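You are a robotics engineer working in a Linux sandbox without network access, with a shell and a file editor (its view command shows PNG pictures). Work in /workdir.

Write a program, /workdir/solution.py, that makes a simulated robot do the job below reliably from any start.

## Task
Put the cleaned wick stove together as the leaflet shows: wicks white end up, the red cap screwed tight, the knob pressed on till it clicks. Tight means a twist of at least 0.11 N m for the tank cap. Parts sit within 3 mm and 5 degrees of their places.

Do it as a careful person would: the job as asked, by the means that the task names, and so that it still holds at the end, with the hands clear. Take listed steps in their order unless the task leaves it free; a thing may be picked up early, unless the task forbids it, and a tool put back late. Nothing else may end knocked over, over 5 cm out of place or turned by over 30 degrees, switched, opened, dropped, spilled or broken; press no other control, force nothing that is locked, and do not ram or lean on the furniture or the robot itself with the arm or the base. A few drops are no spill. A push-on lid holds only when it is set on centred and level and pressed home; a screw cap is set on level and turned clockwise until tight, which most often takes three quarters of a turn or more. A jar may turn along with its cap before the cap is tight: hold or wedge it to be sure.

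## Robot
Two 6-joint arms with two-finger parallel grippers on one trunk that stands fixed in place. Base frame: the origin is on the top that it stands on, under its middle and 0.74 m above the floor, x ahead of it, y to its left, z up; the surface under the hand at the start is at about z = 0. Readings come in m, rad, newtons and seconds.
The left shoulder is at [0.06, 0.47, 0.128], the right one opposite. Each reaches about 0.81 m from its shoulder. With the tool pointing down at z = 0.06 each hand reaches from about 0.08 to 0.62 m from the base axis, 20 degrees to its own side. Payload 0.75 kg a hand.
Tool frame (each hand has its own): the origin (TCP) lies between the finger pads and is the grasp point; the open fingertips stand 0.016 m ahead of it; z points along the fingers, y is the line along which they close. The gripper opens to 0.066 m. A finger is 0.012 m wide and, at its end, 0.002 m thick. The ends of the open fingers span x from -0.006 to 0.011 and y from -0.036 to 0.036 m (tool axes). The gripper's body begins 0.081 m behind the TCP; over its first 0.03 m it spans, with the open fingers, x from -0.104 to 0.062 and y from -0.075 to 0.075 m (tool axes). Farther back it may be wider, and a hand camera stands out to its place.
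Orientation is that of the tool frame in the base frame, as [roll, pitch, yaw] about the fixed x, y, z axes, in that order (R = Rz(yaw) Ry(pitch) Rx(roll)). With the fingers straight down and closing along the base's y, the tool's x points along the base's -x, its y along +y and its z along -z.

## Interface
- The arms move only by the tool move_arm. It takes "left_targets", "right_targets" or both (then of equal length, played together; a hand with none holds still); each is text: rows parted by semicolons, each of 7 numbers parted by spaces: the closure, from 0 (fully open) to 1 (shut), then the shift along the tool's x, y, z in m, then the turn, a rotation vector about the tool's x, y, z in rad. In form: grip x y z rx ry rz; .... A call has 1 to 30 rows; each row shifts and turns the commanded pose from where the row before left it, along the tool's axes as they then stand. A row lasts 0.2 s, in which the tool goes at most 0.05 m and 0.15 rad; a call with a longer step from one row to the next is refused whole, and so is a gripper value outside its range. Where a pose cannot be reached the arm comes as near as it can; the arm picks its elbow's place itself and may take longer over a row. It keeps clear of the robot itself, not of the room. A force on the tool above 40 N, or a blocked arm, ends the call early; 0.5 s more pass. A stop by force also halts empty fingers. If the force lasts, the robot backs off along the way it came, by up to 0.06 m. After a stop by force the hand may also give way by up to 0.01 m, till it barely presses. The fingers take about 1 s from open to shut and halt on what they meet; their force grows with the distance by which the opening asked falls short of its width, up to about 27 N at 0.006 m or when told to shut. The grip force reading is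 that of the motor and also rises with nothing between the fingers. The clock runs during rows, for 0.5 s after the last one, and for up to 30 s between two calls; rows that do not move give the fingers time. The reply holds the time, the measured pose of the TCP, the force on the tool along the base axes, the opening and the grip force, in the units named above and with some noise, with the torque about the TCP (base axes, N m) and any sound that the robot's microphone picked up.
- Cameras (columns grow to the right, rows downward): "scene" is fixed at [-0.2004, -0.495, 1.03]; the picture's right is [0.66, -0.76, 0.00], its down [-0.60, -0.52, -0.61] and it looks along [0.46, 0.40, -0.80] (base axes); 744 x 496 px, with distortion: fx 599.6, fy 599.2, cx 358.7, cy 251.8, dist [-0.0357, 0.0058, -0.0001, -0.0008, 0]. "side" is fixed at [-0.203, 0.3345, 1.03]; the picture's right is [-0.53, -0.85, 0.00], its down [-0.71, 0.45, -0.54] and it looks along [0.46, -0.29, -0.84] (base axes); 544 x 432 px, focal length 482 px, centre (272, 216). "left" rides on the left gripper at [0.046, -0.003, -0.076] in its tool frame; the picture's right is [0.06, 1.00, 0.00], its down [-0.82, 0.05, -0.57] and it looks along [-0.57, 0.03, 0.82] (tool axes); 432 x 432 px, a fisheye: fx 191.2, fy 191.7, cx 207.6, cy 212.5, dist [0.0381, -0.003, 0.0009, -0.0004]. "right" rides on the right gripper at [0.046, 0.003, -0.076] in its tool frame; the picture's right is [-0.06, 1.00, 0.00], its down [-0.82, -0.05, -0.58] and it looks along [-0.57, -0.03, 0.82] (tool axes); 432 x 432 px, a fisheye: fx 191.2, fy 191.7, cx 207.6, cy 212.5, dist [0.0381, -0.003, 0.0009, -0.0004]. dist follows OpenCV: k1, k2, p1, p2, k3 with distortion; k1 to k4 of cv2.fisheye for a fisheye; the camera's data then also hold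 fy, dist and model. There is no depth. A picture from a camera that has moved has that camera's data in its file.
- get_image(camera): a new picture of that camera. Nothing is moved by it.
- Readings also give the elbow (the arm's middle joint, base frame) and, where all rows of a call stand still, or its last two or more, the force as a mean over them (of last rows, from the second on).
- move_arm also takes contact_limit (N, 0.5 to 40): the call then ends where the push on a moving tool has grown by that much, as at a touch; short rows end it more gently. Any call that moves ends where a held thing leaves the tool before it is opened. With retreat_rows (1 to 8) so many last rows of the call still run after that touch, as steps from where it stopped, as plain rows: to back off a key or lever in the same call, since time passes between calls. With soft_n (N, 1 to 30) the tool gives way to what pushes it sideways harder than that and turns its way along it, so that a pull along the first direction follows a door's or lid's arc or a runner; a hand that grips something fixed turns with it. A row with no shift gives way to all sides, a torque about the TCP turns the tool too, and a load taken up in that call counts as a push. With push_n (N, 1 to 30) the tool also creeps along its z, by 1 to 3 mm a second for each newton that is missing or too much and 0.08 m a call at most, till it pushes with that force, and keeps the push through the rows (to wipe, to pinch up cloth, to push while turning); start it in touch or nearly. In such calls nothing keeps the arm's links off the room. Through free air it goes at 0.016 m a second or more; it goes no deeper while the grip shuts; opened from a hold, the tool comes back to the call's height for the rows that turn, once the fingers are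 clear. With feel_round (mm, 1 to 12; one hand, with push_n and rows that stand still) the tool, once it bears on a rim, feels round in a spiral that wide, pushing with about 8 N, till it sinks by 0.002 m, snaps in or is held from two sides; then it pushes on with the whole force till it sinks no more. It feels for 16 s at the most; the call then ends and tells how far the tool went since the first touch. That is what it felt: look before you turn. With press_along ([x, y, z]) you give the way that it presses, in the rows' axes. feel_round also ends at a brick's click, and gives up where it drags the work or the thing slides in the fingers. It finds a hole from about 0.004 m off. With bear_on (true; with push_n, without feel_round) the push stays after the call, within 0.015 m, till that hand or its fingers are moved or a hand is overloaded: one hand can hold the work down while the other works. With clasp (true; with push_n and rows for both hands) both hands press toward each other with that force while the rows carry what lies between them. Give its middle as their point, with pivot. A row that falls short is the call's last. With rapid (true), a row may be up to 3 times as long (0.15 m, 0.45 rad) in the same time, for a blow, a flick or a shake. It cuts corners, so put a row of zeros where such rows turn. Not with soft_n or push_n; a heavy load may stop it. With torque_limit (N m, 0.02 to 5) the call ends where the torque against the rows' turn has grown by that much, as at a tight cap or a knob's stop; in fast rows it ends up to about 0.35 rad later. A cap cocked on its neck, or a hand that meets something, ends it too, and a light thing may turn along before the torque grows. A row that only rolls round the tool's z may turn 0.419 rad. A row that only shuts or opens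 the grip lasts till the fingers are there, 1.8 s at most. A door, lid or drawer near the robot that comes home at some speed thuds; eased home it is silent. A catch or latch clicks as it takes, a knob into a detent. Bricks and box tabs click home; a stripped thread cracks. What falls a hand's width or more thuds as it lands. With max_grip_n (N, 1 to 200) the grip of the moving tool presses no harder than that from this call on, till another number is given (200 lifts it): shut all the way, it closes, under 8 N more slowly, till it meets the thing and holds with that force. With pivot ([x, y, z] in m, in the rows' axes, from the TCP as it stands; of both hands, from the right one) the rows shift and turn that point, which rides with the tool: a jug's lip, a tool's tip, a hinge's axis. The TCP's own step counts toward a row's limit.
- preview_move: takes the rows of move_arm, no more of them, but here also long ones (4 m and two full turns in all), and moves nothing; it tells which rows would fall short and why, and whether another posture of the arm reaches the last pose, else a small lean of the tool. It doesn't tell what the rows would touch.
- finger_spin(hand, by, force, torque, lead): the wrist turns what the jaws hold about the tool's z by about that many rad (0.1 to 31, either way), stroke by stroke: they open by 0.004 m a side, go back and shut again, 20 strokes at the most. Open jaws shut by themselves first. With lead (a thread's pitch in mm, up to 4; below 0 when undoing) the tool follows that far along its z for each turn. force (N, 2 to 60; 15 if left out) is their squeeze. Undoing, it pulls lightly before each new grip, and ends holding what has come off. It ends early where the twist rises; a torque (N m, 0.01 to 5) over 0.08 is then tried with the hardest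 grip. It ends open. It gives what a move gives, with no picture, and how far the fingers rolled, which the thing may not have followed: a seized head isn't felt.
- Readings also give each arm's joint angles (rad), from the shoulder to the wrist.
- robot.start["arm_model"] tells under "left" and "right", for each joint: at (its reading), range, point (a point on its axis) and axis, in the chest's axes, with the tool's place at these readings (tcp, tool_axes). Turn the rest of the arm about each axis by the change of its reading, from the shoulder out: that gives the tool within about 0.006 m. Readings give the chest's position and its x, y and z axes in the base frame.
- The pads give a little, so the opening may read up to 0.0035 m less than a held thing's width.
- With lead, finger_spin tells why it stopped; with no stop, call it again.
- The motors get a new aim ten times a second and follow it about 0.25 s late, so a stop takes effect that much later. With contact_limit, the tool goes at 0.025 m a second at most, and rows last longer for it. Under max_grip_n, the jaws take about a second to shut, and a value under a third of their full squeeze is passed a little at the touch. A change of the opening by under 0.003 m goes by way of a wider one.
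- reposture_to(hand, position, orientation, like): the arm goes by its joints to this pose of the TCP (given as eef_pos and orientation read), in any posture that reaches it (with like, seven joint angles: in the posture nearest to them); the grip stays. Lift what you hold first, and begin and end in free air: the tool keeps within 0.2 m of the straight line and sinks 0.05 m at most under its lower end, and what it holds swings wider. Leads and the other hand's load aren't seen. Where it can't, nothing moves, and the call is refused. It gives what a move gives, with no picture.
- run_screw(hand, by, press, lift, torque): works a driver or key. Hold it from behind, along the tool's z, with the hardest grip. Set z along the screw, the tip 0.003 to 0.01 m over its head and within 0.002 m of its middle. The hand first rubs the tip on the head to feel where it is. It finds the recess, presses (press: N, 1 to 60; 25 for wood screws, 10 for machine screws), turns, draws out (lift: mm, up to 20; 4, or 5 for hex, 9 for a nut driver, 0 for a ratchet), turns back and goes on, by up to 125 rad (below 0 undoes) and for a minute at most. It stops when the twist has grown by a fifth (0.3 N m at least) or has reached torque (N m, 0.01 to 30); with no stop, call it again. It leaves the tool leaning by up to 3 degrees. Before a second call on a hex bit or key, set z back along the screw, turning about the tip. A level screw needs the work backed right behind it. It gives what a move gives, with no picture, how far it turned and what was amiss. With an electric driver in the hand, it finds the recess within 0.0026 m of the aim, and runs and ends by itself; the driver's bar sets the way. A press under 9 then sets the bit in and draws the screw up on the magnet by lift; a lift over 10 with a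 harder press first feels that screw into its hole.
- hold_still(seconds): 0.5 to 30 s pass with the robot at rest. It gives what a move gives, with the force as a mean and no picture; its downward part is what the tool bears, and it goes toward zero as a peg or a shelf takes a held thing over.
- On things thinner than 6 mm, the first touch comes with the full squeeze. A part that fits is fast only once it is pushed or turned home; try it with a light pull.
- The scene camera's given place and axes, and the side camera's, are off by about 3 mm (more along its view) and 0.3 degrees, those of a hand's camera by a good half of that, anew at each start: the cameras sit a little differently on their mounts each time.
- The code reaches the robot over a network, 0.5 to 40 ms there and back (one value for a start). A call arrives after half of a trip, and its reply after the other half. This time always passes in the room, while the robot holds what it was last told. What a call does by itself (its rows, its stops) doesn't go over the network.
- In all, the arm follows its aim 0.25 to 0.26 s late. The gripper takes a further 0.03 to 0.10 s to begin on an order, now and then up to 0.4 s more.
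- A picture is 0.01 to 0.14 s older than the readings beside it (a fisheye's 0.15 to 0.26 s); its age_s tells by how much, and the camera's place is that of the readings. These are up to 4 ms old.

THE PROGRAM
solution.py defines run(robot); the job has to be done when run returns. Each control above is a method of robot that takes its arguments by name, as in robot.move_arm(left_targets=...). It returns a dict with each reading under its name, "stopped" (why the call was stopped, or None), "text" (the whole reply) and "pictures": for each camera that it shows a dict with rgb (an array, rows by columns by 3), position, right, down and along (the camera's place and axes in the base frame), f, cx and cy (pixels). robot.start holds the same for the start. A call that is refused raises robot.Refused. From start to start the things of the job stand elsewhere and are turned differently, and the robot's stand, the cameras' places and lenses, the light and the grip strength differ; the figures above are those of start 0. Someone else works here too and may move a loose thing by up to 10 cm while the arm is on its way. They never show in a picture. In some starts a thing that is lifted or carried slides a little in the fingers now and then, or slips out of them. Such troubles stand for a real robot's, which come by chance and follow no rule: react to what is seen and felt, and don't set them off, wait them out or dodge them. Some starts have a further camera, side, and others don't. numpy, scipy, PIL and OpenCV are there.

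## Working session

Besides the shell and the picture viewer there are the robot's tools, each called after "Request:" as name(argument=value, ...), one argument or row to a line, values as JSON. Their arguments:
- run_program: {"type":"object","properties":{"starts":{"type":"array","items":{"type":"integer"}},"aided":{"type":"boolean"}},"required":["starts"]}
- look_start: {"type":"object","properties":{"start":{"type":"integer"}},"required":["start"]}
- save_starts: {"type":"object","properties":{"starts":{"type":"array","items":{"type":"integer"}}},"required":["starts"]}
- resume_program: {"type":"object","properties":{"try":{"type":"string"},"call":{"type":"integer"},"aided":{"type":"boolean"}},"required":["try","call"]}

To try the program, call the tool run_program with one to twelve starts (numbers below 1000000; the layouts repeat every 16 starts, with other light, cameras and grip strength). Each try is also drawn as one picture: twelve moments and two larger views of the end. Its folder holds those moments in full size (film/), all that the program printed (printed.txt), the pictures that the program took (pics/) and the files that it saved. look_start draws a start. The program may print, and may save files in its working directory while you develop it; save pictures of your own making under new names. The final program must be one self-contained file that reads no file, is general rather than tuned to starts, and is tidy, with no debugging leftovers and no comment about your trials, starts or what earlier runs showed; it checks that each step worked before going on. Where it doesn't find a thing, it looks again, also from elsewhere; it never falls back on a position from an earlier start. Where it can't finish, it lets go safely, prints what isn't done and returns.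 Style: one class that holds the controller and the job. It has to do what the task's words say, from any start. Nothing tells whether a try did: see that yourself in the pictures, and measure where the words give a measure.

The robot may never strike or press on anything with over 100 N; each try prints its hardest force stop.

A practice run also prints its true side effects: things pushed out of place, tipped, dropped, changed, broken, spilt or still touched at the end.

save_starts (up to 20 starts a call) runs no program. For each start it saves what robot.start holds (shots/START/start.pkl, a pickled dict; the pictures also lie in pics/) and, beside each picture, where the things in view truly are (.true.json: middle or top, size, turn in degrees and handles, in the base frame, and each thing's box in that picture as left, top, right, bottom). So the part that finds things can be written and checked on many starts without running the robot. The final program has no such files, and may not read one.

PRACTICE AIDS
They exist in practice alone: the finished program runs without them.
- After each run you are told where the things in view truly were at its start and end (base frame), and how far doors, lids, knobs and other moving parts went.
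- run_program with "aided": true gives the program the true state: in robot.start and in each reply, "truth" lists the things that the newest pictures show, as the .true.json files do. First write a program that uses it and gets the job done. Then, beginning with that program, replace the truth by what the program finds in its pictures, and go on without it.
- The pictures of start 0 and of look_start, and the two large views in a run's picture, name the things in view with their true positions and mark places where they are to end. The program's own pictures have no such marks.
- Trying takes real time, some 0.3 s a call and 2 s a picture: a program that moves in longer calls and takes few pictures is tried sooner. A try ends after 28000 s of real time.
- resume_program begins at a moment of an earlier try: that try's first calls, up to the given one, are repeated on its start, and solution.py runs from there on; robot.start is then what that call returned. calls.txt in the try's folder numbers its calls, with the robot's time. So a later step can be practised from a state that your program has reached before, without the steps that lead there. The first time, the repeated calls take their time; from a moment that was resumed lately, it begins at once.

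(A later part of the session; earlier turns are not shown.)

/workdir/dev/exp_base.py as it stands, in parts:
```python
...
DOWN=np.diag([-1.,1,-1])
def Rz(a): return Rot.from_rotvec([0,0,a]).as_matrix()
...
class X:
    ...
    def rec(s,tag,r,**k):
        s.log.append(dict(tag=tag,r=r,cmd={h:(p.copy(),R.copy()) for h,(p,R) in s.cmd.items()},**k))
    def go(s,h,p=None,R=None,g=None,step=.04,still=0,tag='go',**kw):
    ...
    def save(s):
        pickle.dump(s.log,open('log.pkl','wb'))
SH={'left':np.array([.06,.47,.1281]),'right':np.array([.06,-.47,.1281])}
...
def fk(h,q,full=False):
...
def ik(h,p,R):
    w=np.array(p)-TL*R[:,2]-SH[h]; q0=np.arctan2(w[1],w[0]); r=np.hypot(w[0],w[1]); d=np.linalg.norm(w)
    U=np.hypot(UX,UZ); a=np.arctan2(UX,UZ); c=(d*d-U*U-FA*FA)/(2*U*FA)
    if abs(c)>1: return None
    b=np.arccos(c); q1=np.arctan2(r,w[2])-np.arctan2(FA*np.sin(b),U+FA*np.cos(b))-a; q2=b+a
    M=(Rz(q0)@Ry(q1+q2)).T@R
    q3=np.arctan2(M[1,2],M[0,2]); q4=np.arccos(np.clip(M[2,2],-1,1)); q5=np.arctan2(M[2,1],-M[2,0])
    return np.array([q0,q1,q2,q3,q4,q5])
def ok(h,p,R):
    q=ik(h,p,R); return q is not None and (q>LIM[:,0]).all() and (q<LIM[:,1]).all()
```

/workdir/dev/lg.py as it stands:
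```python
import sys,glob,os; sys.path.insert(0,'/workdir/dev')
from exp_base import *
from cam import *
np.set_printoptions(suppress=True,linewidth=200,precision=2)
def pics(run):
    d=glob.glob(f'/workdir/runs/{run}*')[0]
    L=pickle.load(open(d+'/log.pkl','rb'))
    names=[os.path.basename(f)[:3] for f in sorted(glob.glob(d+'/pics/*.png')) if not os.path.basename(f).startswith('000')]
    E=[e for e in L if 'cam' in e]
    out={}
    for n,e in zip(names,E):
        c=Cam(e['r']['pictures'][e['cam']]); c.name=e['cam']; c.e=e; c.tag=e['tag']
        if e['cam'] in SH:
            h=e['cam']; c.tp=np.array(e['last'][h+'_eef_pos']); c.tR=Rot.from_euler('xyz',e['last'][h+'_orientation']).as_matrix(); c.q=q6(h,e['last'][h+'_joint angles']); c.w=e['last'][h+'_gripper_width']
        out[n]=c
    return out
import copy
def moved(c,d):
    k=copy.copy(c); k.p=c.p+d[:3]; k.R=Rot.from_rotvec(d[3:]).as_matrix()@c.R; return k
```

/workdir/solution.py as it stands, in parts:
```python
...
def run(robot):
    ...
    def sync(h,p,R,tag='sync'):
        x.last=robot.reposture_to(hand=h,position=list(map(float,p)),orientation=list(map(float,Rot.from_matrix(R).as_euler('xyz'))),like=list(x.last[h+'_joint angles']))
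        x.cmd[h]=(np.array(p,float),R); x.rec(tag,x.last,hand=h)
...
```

```bash
cd /workdir/dev && cat > fr3.py <<'E'
from lg import *
np.set_printoptions(formatter={'float':lambda v:f'{v:5.1f}'})
def tau(h,q):
    p,R,J,P,A=fk(h,q,True)
    masses=[(1,.8,(P[1]+P[2])/2),(2,.7,(P[2]+P[3])/2),(5,.8,P[4]+R@[-.012,0,.08])]
    return np.array([sum(A[j]@np.cross(c-P[j],[0,0,-9.81*m]) for k,m,c in masses if k>=j) for j in range(6)])
for d in sorted(glob.glob('../runs/007*')):
    L=pickle.load(open(d+'/log.pkl','rb')); D={}
    for e in L:
        h=e['hand']; r=e['r']; qc=ik(h,*e['cmd'][h]); qm=ik(h,r[h+'_eef_pos'],Rot.from_euler('xyz',r[h+'_orientation']).as_matrix()); D[e['tag']]=(qm-qc)*1e3; D['t'+e['tag']]=r['time']
        if e['tag']=='again': print(h[0],'tau',tau(h,qc)[[1,2,4]],'sag',(D['pos']+D['n'])/2,'half',(D['n']-D['pos'])/2,'sync',D['again']-D['pos'],round(D['tagain']-D['tpos'],1))
E
python3 fr3.py
```

```text
r tau [  7.0   3.2   0.1] sag [  0.5   5.8  33.6   2.1 -13.0   3.4] half [  0.8  17.9 -14.5   3.8   7.9   1.9] sync [  0.7  13.0 -23.7   0.0  10.8   0.6] 0.8
r tau [  6.9   3.5   0.1] sag [  0.0  19.1   6.8  -1.7   2.2  -1.3] half [  1.1  15.7 -13.1   3.9   8.6   1.9] sync [  0.2   0.7  -0.8   0.0   0.1   2.2] 0.8
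r tau [  4.7   3.4   0.1] sag [ -0.8  13.2   6.0  -0.9   3.2   0.7] half [  3.1  12.5  -9.8   1.0   4.3   5.0] sync [  0.5   0.9  -1.8   0.0   0.9   2.5] 0.8
r tau [  5.0   3.4   0.1] sag [  0.7  13.3  12.3  -2.3  -3.4  -1.0] half [  3.6  12.2  -9.3   1.6   6.6   6.4] sync [  1.0  -0.1  -3.2   0.0   3.4   3.0] 0.8
r tau [  1.9   3.3   0.1] sag [ -3.7   4.4   7.7  -0.8   5.1  -4.5] half [  3.9   7.0  -8.4   2.4   2.5   3.7] sync [  1.2   6.5  -2.3   2.3   0.7   0.4] 0.8
r tau [  1.5   3.6   0.2] sag [  7.2   9.6   8.4  -1.9   3.0   6.9] half [  7.1  15.1 -12.3   1.4   6.1   5.1] sync [  0.4   3.6  -3.9   1.8   0.7   1.9] 0.7
l tau [  3.4   3.4   0.1] sag [  1.1   9.3  10.9  -2.5  -0.1   3.2] half [  2.3  10.0 -11.0   4.1   7.6   4.9] sync [  1.4   0.9  -2.6   1.1   2.6   1.6] 0.7
l tau [  6.7   3.8   0.4] sag [  0.9  21.9   4.3  -0.7   4.5   0.5] half [ -0.6  16.2 -11.8   4.7   6.6   2.1] sync [  0.6  -0.2   0.7  -1.7  -1.5   4.5] 0.8
l tau [  4.9   3.8   0.4] sag [  3.3  10.5  14.0  -3.2   0.5   6.7] half [  1.6  10.6  -4.8   1.6  -0.3   1.6] sync [ -0.1   2.9  -3.5   0.1   0.6  -0.2] 0.8
l tau [  1.7   3.6   0.4] sag [  3.3   6.8  11.2  -8.0  -0.2   9.6] half [  3.4   8.8 -10.1   1.2   5.8   6.4] sync [ -0.2   0.8  -1.2   0.4   0.3  -0.5] 0.8
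l tau [  1.9   3.4   0.1] sag [ -1.3   5.1   8.8   1.0  -0.9  -1.2] half [  0.4   4.8  -9.3   5.6   7.8   1.0] sync [ -1.3   2.3  -2.7   1.9   2.6  -1.8] 0.8
l tau [  5.4   3.3   0.1] sag [  3.1  16.9   4.7   1.7   0.4   3.5] half [ -0.4  11.5  -8.9   4.8   5.6   4.5] sync [ -2.0   2.5  -3.1   3.2   2.9   1.0] 0.8
r tau [  7.0   3.2   0.1] sag [  3.2  22.8  -0.2  -0.6   4.2   2.9] half [  0.1  11.4  -3.5   6.4   1.9   4.1] sync [  0.1   0.8  -0.6   1.1  -0.1   0.5] 0.7
r tau [  6.9   3.5   0.1] sag [  0.8  22.0   2.7   1.3   3.5  -0.8] half [ -0.5  16.3 -11.9   4.9   6.8   0.8] sync [ -0.6   0.7  -1.5   2.0   0.8  -0.4] 0.8
r tau [  4.7   3.4   0.1] sag [  0.6  15.1   6.5  -0.3   2.7   0.2] half [  3.8  12.0 -11.4   2.9   5.9   7.1] sync [ -0.2   2.1  -2.9   0.6   2.7  -0.1] 0.7
r tau [  5.0   3.4   0.1] sag [  0.4  14.9   8.3   1.4  -0.5   0.1] half [  1.0  13.6 -12.7   5.0   7.1   4.2] sync [  0.1   0.6  -1.5   0.0   0.8   0.1] 0.8
r tau [  1.9   3.3   0.1] sag [  2.8   6.9   7.0  -2.4   1.5   1.0] half [  2.2   7.7 -11.0   6.1   6.3   1.3] sync [  0.4   0.6  -0.8   0.0   0.2   0.4] 0.7
r tau [  1.5   3.6   0.2] sag [  3.8   8.8  10.1   0.3  -0.1   3.1] half [  2.6  12.0 -10.6   4.8   5.4  -0.1] sync [  1.4   3.2  -4.8   1.4   2.9   3.1] 0.8
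l tau [  3.4   3.4   0.1] sag [  0.4  12.9   5.0  -0.3   3.4   0.8] half [  2.5   9.2  -9.2   2.0   5.2   1.8] sync [ -0.6   1.5  -2.6   2.0   0.8  -2.3] 0.7
l tau [  6.7   3.8   0.4] sag [ -0.1  22.7   2.7   0.5   6.9  -0.9] half [ -0.5  15.2 -11.3   7.3   7.8   1.0] sync [  0.1   1.2  -2.5   0.9   1.4   1.4] 0.8
l tau [  4.9   3.8   0.4] sag [  0.5  14.0   8.3  -1.6   2.1   5.0] half [  0.0  11.9 -12.9   7.3   6.4   0.6] sync [ -1.2   1.8  -4.5   9.3   3.5  -2.6] 0.7
l tau [  1.7   3.6   0.4] sag [  8.5   7.3   6.2  -6.5   9.4  13.3] half [  8.0   7.3 -10.2  -3.1   9.5  10.3] sync [  7.2   2.9  -2.8  -5.6   6.0  12.8] 0.8
l tau [  1.9   3.4   0.1] sag [ -0.7   4.5   9.7  -0.1  -0.4  -3.4] half [ -2.8   7.6  -9.8   6.5   6.4  -3.5] sync [ -1.5   1.9  -2.0   1.9   2.3  -2.0] 0.7
l tau [  5.4   3.3   0.1] sag [  1.5  14.4  11.9  -2.4  -5.2   3.7] half [ -0.2  13.2 -13.2   5.7   9.7   0.9] sync [  0.0   2.5  -8.1   2.8   9.8  -0.9] 0.8
r tau [  7.0   3.2   0.1] sag [ -2.2  13.1  18.3   2.6  -4.0  -1.3] half [  2.7  21.0 -19.8   3.1  10.1   3.4] sync [  0.5   8.2 -13.8   0.9   5.6   2.9] 0.8
r tau [  6.9   3.5   0.1] sag [  2.0   9.3  26.4  -0.1  -9.5   2.0] half [  0.7  13.4  -7.8   3.5   2.5   0.6] sync [ -0.3   9.7 -16.6  -0.0   7.9  -0.4] 0.7
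r tau [  4.7   3.4   0.1] sag [ -0.0  15.7   1.8  -1.3   5.0  -2.1] half [ -0.7  11.4 -11.7   6.3   5.5  -1.4] sync [  0.0   2.3  -3.9   6.7   2.5  -0.8] 0.8
r tau [  5.0   3.4   0.1] sag [  4.5  10.2  11.4   3.3  -0.7   2.9] half [  1.2  11.2  -8.5   2.8   4.1   1.8] sync [ -2.2   3.2  -2.4   1.5   2.0  -5.5] 0.7
r tau [  1.9   3.3   0.1] sag [  3.8   9.4   0.2  -2.4   7.3   2.0] half [  4.9   8.2 -10.6   6.0   4.9   4.0] sync [  2.8   0.8  -0.6   0.0  -0.2   2.8] 0.7
r tau [  1.5   3.6   0.2] sag [  7.7   3.8  12.2  -4.3   0.4   6.7] half [  0.5   9.0  -8.1   5.0   1.3   1.4] sync [ -3.2   4.8  -4.3   4.2   0.3  -2.2] 0.8
l tau [  3.4   3.4   0.1] sag [  5.2  10.3   7.4   0.5   1.7   4.3] half [  3.3  11.2 -10.0   3.1   6.0   2.3] sync [ -0.7   2.3  -2.2   2.2   1.8   0.6] 0.7
l tau [  6.7   3.8   0.4] sag [  1.3  12.6  17.4  -3.2   1.1   3.5] half [  1.0  15.7 -14.9   2.7   9.6   2.7] sync [ -0.6  11.2 -20.6   8.1  11.7  -3.7] 0.8
l tau [  4.9   3.8   0.4] sag [  1.3  13.0  12.5  -0.2  -0.4   4.0] half [  2.9  11.2  -8.2   2.4   6.1   2.4] sync [ -0.2   0.3  -1.3   4.9   2.4  -0.6] 0.7
l tau [  1.7   3.6   0.4] sag [  1.6  10.5   7.9  -1.5  -1.2   4.5] half [ -1.0   7.4  -8.8  10.1   0.6  -3.0] sync [  4.9   1.3  -1.0   1.5   1.7   9.9] 0.8
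l tau [  1.9   3.4   0.1] sag [  1.1   5.7   9.3  -1.9   1.2  -0.0] half [  1.1   7.7 -10.5   5.1   5.5  -0.1] sync [  1.6   3.1  -6.1   0.0   2.9   1.6] 0.7
l tau [  5.4   3.3   0.1] sag [ -1.8  13.2  10.8   1.6  -1.0  -0.9] half [ -0.7  12.5  -9.8   4.8   5.5   2.7] sync [ -0.1   1.7  -3.0   1.1   1.5   1.6] 0.7
```

```bash
cd /workdir && cp dev/exp_base.py solution.py && cat >> solution.py <<'E'
def run(robot):
    x=X(robot); x.show=lambda *a:None
    def sync(h,p,R,tag='sync'):
        x.last=robot.reposture_to(hand=h,position=list(map(float,p)),orientation=list(map(float,Rot.from_matrix(R).as_euler('xyz'))),like=list(x.last[h+'_joint angles']))
        x.cmd[h]=(np.array(p,float),R); x.rec(tag,x.last,hand=h)
    try:
        h='right'
        p=x.cmd[h][0].copy(); p[2]=.3
        while not ok(h,p,DOWN): p[:2]=SH[h][:2]+(p[:2]-SH[h][:2])*.97
        x.go(h,p,DOWN); p=np.array([.335,-.12,.26]); R=Rz(.9)@DOWN; x.go(h,p,R); sync(h,p,R)
        q=ik(h,p,R); u=np.array([.02,.045,-.04,.03,.03,.03])
        for i in range(25): x.go(h,*fk(h,q-u),tag='n'); x.go(h,p,R,tag='A')
        for i in range(15): x.go(h,p,R,tag='zero')
        for i in range(15): x.go(h,p+[0,0,.0001*(i%2)],R,tag='tiny')
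        for i in range(12): x.go(h,*fk(h,q-u),tag='n'); x.go(h,p,R,tag='slow',step=.003,still=3)
        for i in range(12): x.go(h,*fk(h,q-u),tag='n'); sync(h,p,R,'rep')
        for i in range(5): x.last=robot.hold_still(seconds=3); x.rec('hold',x.last,hand=h)
    finally: x.save()
E
```

```text
(no output)
```

Request:
run_program(
  starts=[0],
)

```text
start 0: the program ran to its end; ended at 136 s after 136 calls; force stops 0; side effects: none; picture: runs/008_start0/film.png
truly, at the start (base frame, m): fuel strainer middle [0.12, -0.015, 0.009], turned 96.0 degrees; burner ring middle [0.271, -0.459, 0.024], turned -90.0 degrees; stove wick middle [0.258, 0.378, 0.038], turned -94.0 degrees; stove wick middle [0.255, 0.344, 0.038], turned -94.0 degrees; stove wick middle [0.253, 0.309, 0.038], turned -94.0 degrees; stove wick middle [0.251, 0.274, 0.038], turned -94.0 degrees; stove wick middle [0.248, 0.239, 0.038], turned -94.0 degrees; stove wick middle [0.246, 0.204, 0.038], turned -94.0 degrees; stove wick middle [0.244, 0.169, 0.038], turned -94.0 degrees; stove wick middle [0.242, 0.134, 0.038], turned -94.0 degrees; inner sleeve middle [0.319, -0.295, 0.039], turned -90.0 degrees; middle sleeve middle [0.458, -0.481, 0.047], turned -90.0 degrees; outer sleeve middle [0.447, -0.325, 0.054], turned -90.0 degrees; flame spreader middle [0.083, -0.135, 0.014], turned -34.0 degrees; pot stand middle [0.399, 0.246, 0.02], turned -94.0 degrees; tank cap middle [0.197, 0.26, 0.013], turned -94.0 degrees
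truly, at the end (base frame, m): fuel strainer middle [0.12, -0.015, 0.009], turned 96.0 degrees; burner ring middle [0.271, -0.459, 0.024], turned -90.0 degrees; stove wick middle [0.258, 0.378, 0.038], turned -94.0 degrees; stove wick middle [0.255, 0.344, 0.038], turned -94.0 degrees; stove wick middle [0.253, 0.309, 0.038], turned -94.0 degrees; stove wick middle [0.251, 0.274, 0.038], turned -94.0 degrees; stove wick middle [0.248, 0.239, 0.038], turned -94.0 degrees; stove wick middle [0.246, 0.204, 0.038], turned -94.0 degrees; stove wick middle [0.244, 0.169, 0.038], turned -94.0 degrees; stove wick middle [0.242, 0.134, 0.038], turned -94.0 degrees; inner sleeve middle [0.319, -0.295, 0.039], turned -90.0 degrees; middle sleeve middle [0.458, -0.481, 0.047], turned -90.0 degrees; outer sleeve middle [0.447, -0.325, 0.054], turned -90.0 degrees; flame spreader middle [0.083, -0.135, 0.014], turned -34.0 degrees; pot stand middle [0.399, 0.246, 0.02], turned -94.0 degrees; tank cap middle [0.197, 0.26, 0.013], turned -94.0 degrees
```

```bash
cd /workdir/dev && cat > fr4.py <<'E'
from lg import *
np.set_printoptions(formatter={'float':lambda v:f'{v:4.1f}'})
d=sorted(glob.glob('../runs/*'))[-1]
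L=pickle.load(open(d+'/log.pkl','rb')); D={}
for e in L:
    h=e['hand']; r=e['r']; p,R=e['cmd'][h]
    D.setdefault(e['tag'],[]).append(np.r_[Rz(-.9)@(r[h+'_eef_pos']-p),Rz(-.9)@Rot.from_matrix(Rot.from_euler('xyz',r[h+'_orientation']).as_matrix()@R.T).as_rotvec()]*1e3)
for k,v in D.items():
    if k in('go','sync','n'): continue
    v=np.array(v); print(k,v.std(0)); print(v.T[:3])
E
python3 fr4.py
```

```text
A [ 0.7  0.6  0.8  1.3  1.6  2.1]
[[-1.1 -2.2 -1.7 -0.7 -1.4 -0.4 -0.8 -1.4 -2.1 -1.2 -2.0 -1.6 -1.9 -2.0 -2.7 -0.6 -0.3 -1.6 -0.9 -0.5 -0.4 -0.0 -0.7 -0.1 -1.4]
 [-2.0 -1.1 -0.7 -1.7 -2.0 -2.5 -1.7 -2.1 -2.2 -2.5 -2.8 -1.8 -3.3 -2.3 -0.8 -1.8 -1.5 -2.8 -2.4 -2.3 -2.5 -1.3 -1.5 -2.4 -1.8]
 [-6.5 -7.9 -7.5 -6.3 -6.0 -7.1 -5.5 -5.9 -6.9 -7.4 -6.7 -6.1 -5.4 -6.0 -6.4 -5.6 -5.6 -7.4 -7.3 -6.2 -6.2 -6.4 -4.7 -5.1 -6.0]]
zero [ 0.2  0.2  0.2  0.0  0.0  0.0]
[[-1.0 -0.9 -0.9 -0.7 -0.7 -0.7 -0.6 -0.5 -0.5 -0.4 -0.4 -0.3 -0.3 -0.3 -0.3]
 [-1.7 -1.6 -1.6 -1.5 -1.4 -1.4 -1.4 -1.3 -1.3 -1.2 -1.2 -1.2 -1.2 -1.2 -1.2]
 [-5.9 -5.8 -5.8 -5.6 -5.5 -5.5 -5.4 -5.4 -5.4 -5.4 -5.3 -5.3 -5.3 -5.3 -5.3]]
tiny [ 0.2  0.0  0.2  0.0  0.0  0.9]
[[-0.3 -0.2 -0.2 -0.2 -0.1  0.0  0.0  0.0  0.1  0.1  0.2  0.2  0.2  0.2  0.2]
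 [-1.2 -1.2 -1.2 -1.2 -1.1 -1.1 -1.1 -1.1 -1.1 -1.1 -1.2 -1.2 -1.2 -1.2 -1.2]
 [-5.3 -5.4 -5.3 -5.4 -5.3 -5.8 -5.7 -5.7 -5.6 -5.7 -5.6 -5.7 -5.6 -5.7 -5.5]]
slow [ 0.5  0.9  0.2  2.9  1.5  2.6]
[[-0.2  0.7 -0.2 -0.5 -0.6 -0.7 -1.2 -0.9 -0.2 -1.3 -0.5 -1.1]
 [-1.0 -2.2 -2.0 -1.6 -1.4 -2.0 -1.7 -2.0 -1.4  0.1 -0.5  0.6]
 [-5.4 -5.4 -5.3 -5.0 -5.1 -5.3 -5.0 -4.8 -4.9 -4.8 -5.4 -4.9]]
rep [ 0.2  0.2  0.3  1.4  1.8  1.2]
[[-0.7 -1.5 -0.7 -0.7 -0.9 -1.1 -1.1 -1.0 -1.1 -1.1 -1.3 -1.3]
 [-1.7 -1.5 -1.5 -1.3 -1.8 -1.9 -1.9 -1.8 -1.8 -1.2 -1.8 -1.6]
 [-6.3 -6.9 -6.3 -7.2 -6.6 -6.6 -7.0 -7.3 -6.7 -6.9 -6.9 -7.1]]
hold [ 0.3  0.1  0.1  0.8  0.0  0.0]
[[-0.7 -0.4 -0.2 -0.1  0.1]
 [-0.8 -0.7 -0.7 -0.6 -0.8]
 [-6.4 -6.2 -6.2 -6.2 -6.4]]
```

```bash
cd /workdir && python3 - <<'E'
s=open('solution.py').read()
a=s.index("        for i in range(25)"); b=s.index("    finally")
s=s[:a]+'''        for n,k in [(1,1),(2,1),(4,1),(8,1),(8,16),(16,4)]:
            for i in range(9):
                sync(h,*fk(h,q-u*1.5),'n'); sync(h,*fk(h,q-u*n/20),'n'); d=np.linalg.norm(x.cmd[h][0]-p); x.go(h,p,R,tag=f'{d*1e3:.1f}mm/{k}',step=d/k*1.001)
'''+s[b:]
open('solution.py','w').write(s)
E
```

```text
(no output)
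```

Request:
run_program(
  starts=[0],
)

```text
start 0: the program ran to its end; ended at 163 s after 165 calls; force stops 0; side effects: none; picture: runs/009_start0/film.png
truly, at the start (base frame, m): fuel strainer middle [0.12, -0.015, 0.009], turned 96.0 degrees; burner ring middle [0.271, -0.459, 0.024], turned -90.0 degrees; stove wick middle [0.258, 0.378, 0.038], turned -94.0 degrees; stove wick middle [0.255, 0.344, 0.038], turned -94.0 degrees; stove wick middle [0.253, 0.309, 0.038], turned -94.0 degrees; stove wick middle [0.251, 0.274, 0.038], turned -94.0 degrees; stove wick middle [0.248, 0.239, 0.038], turned -94.0 degrees; stove wick middle [0.246, 0.204, 0.038], turned -94.0 degrees; stove wick middle [0.244, 0.169, 0.038], turned -94.0 degrees; stove wick middle [0.242, 0.134, 0.038], turned -94.0 degrees; inner sleeve middle [0.319, -0.295, 0.039], turned -90.0 degrees; middle sleeve middle [0.458, -0.481, 0.047], turned -90.0 degrees; outer sleeve middle [0.447, -0.325, 0.054], turned -90.0 degrees; flame spreader middle [0.083, -0.135, 0.014], turned -34.0 degrees; pot stand middle [0.399, 0.246, 0.02], turned -94.0 degrees; tank cap middle [0.197, 0.26, 0.013], turned -94.0 degrees
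truly, at the end (base frame, m): fuel strainer middle [0.12, -0.015, 0.009], turned 96.0 degrees; burner ring middle [0.271, -0.459, 0.024], turned -90.0 degrees; stove wick middle [0.258, 0.378, 0.038], turned -94.0 degrees; stove wick middle [0.255, 0.344, 0.038], turned -94.0 degrees; stove wick middle [0.253, 0.309, 0.038], turned -94.0 degrees; stove wick middle [0.251, 0.274, 0.038], turned -94.0 degrees; stove wick middle [0.248, 0.239, 0.038], turned -94.0 degrees; stove wick middle [0.246, 0.204, 0.038], turned -94.0 degrees; stove wick middle [0.244, 0.169, 0.038], turned -94.0 degrees; stove wick middle [0.242, 0.134, 0.038], turned -94.0 degrees; inner sleeve middle [0.319, -0.295, 0.039], turned -90.0 degrees; middle sleeve middle [0.458, -0.481, 0.047], turned -90.0 degrees; outer sleeve middle [0.447, -0.325, 0.054], turned -90.0 degrees; flame spreader middle [0.083, -0.135, 0.014], turned -34.0 degrees; pot stand middle [0.399, 0.246, 0.02], turned -94.0 degrees; tank cap middle [0.197, 0.26, 0.013], turned -94.0 degrees
```

```bash
cd /workdir/dev && python3 fr4.py && cat > fr5.py <<'E'
from lg import *
np.set_printoptions(formatter={'float':lambda v:f'{v:6.2f}'})
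def tau(h,q):
    p,R,J,P,A=fk(h,q,True)
    masses=[(1,.8,(P[1]+P[2])/2),(2,.7,(P[2]+P[3])/2),(5,.8,P[4]+R@[-.012,0,.08])]
    return np.array([sum(A[j]@np.cross(c-P[j],[0,0,-9.81*m]) for k,m,c in masses if k>=j) for j in range(6)])
for d in sorted(glob.glob('../runs/007*')):
    L=pickle.load(open(d+'/log.pkl','rb')); X=[]
    for e in L:
        if e['tag']=='go': continue
        h=e['hand']; r=e['r']; qc=ik(h,*e['cmd'][h]); qm=ik(h,r[h+'_eef_pos'],Rot.from_euler('xyz',r[h+'_orientation']).as_matrix())
        X.append((qm-qc,tau(h,qm),fk(h,qm,True)[2].T@np.r_[r[h+'_wrist_force'],r[h+'_wrist_torque']],np.ones(6)*{'p':1,'pos':1,'again':1,'sync':0,'n':-1,'neg':-1}[e['tag']],np.ones(6)*qm[2]))
    X=np.array(X); X=X[(X[:,3,0]!=0)&(X[:,4,0]>.9)]
    for j in range(6):
        lag,g,ext,s=X[:,:4,j].T
        A=np.c_[s,g,s*abs(g)] if j in(1,) else np.c_[s,g] if j in (2,4) else s[:,None]
        a=np.linalg.lstsq(A,lag,rcond=None)[0]; b=np.linalg.lstsq(A,ext,rcond=None)[0]
        print(j,'lag',a*1e3,'sd %.1f'%(np.std(lag-A@a)*1e3),'torque',b,'kp %.0f'%(b[0]/a[0]))
E
python3 fr5.py
```

```text
0.9mm/1 [ 0.2  0.3  0.2  1.6  1.8  1.6]
[[-0.9 -1.3 -0.8 -0.9 -1.2 -0.7 -0.9 -0.8 -0.9]
 [-1.3 -1.2 -0.9 -1.5 -1.7 -0.9 -1.9 -1.3 -1.2]
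 [-6.6 -6.8 -6.8 -6.6 -6.5 -6.3 -6.6 -6.8 -6.3]]
1.8mm/1 [ 0.4  0.3  0.3  1.5  2.5  2.6]
[[-1.6 -0.8 -0.9 -0.4 -1.2 -0.7 -1.3 -1.2 -0.4]
 [-1.9 -2.0 -1.8 -1.8 -1.9 -1.5 -2.6 -1.7 -2.0]
 [-6.5 -6.5 -6.8 -6.4 -6.9 -6.6 -6.2 -7.1 -6.8]]
3.5mm/1 [ 0.4  0.4  0.4  1.4  1.6  1.7]
[[-1.2 -0.4 -1.8 -1.2 -1.0 -1.1 -1.3 -0.8 -0.8]
 [-2.1 -2.2 -2.4 -2.9 -1.2 -2.2 -2.7 -2.3 -2.2]
 [-7.1 -7.1 -6.4 -6.7 -6.5 -7.3 -6.3 -6.5 -7.3]]
7.1mm/1 [ 0.4  0.4  0.3  2.1  1.6  2.2]
[[-1.8 -0.9 -1.2 -0.4 -0.9 -0.7 -0.8 -1.5 -0.8]
 [-1.7 -1.7 -1.9 -2.5 -1.3 -2.6 -2.2 -2.2 -2.4]
 [-6.5 -6.8 -7.1 -7.2 -7.1 -6.8 -6.5 -7.6 -7.3]]
7.1mm/16 [ 0.4  0.4  0.3  1.0  2.1  1.8]
[[-0.7 -1.8 -0.5 -0.8 -1.0 -1.6 -1.4 -1.4 -1.3]
 [-1.5 -1.4 -2.2 -1.3 -1.2 -1.4 -2.0 -1.0 -0.9]
 [-6.5 -6.5 -6.1 -6.4 -5.6 -6.4 -5.9 -6.7 -6.1]]
14.2mm/4 [ 0.3  0.4  0.5  1.6  1.6  2.1]
[[-1.2 -1.0 -1.5 -1.1 -0.9 -0.9 -0.5 -0.4 -0.6]
 [-2.0 -2.9 -2.2 -2.4 -1.8 -2.0 -1.5 -1.9 -1.6]
 [-6.5 -6.7 -5.8 -6.3 -6.0 -6.0 -6.6 -6.8 -7.5]]
0 lag [ -1.93] sd 3.0 torque [  0.03] kp -16
1 lag [ -5.05   3.02  -1.40] sd 3.3 torque [  0.03   0.02   0.07] kp -6
2 lag [  9.46   2.43] sd 3.9 torque [  1.40  -0.03] kp 148
3 lag [ -3.38] sd 2.9 torque [ -0.03] kp 8
4 lag [ -5.37   4.43] sd 3.5 torque [  0.73  -0.35] kp -137
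5 lag [ -3.13] sd 4.6 torque [ -0.01] kp 4
0 lag [ -1.33] sd 3.3 torque [ -0.02] kp 15
1 lag [ -4.82   3.20  -1.50] sd 2.2 torque [  0.04   0.03   0.06] kp -8
2 lag [ 10.06   1.94] sd 3.1 torque [  1.30  -0.00] kp 130
3 lag [ -3.92] sd 3.2 torque [ -0.05] kp 13
4 lag [ -5.59  14.79] sd 3.3 torque [  0.69  -0.30] kp -124
5 lag [ -2.12] sd 5.3 torque [ -0.01] kp 7
0 lag [ -0.99] sd 3.7 torque [ -0.01] kp 9
1 lag [ -4.24   2.62  -1.42] sd 4.3 torque [  0.04   0.03   0.06] kp -9
2 lag [  8.85   2.52] sd 7.4 torque [  1.34  -0.01] kp 152
3 lag [ -3.89] sd 3.6 torque [ -0.03] kp 9
4 lag [ -4.18   5.69] sd 4.8 torque [  0.74  -0.30] kp -177
5 lag [ -1.67] sd 4.8 torque [ -0.01] kp 5
```

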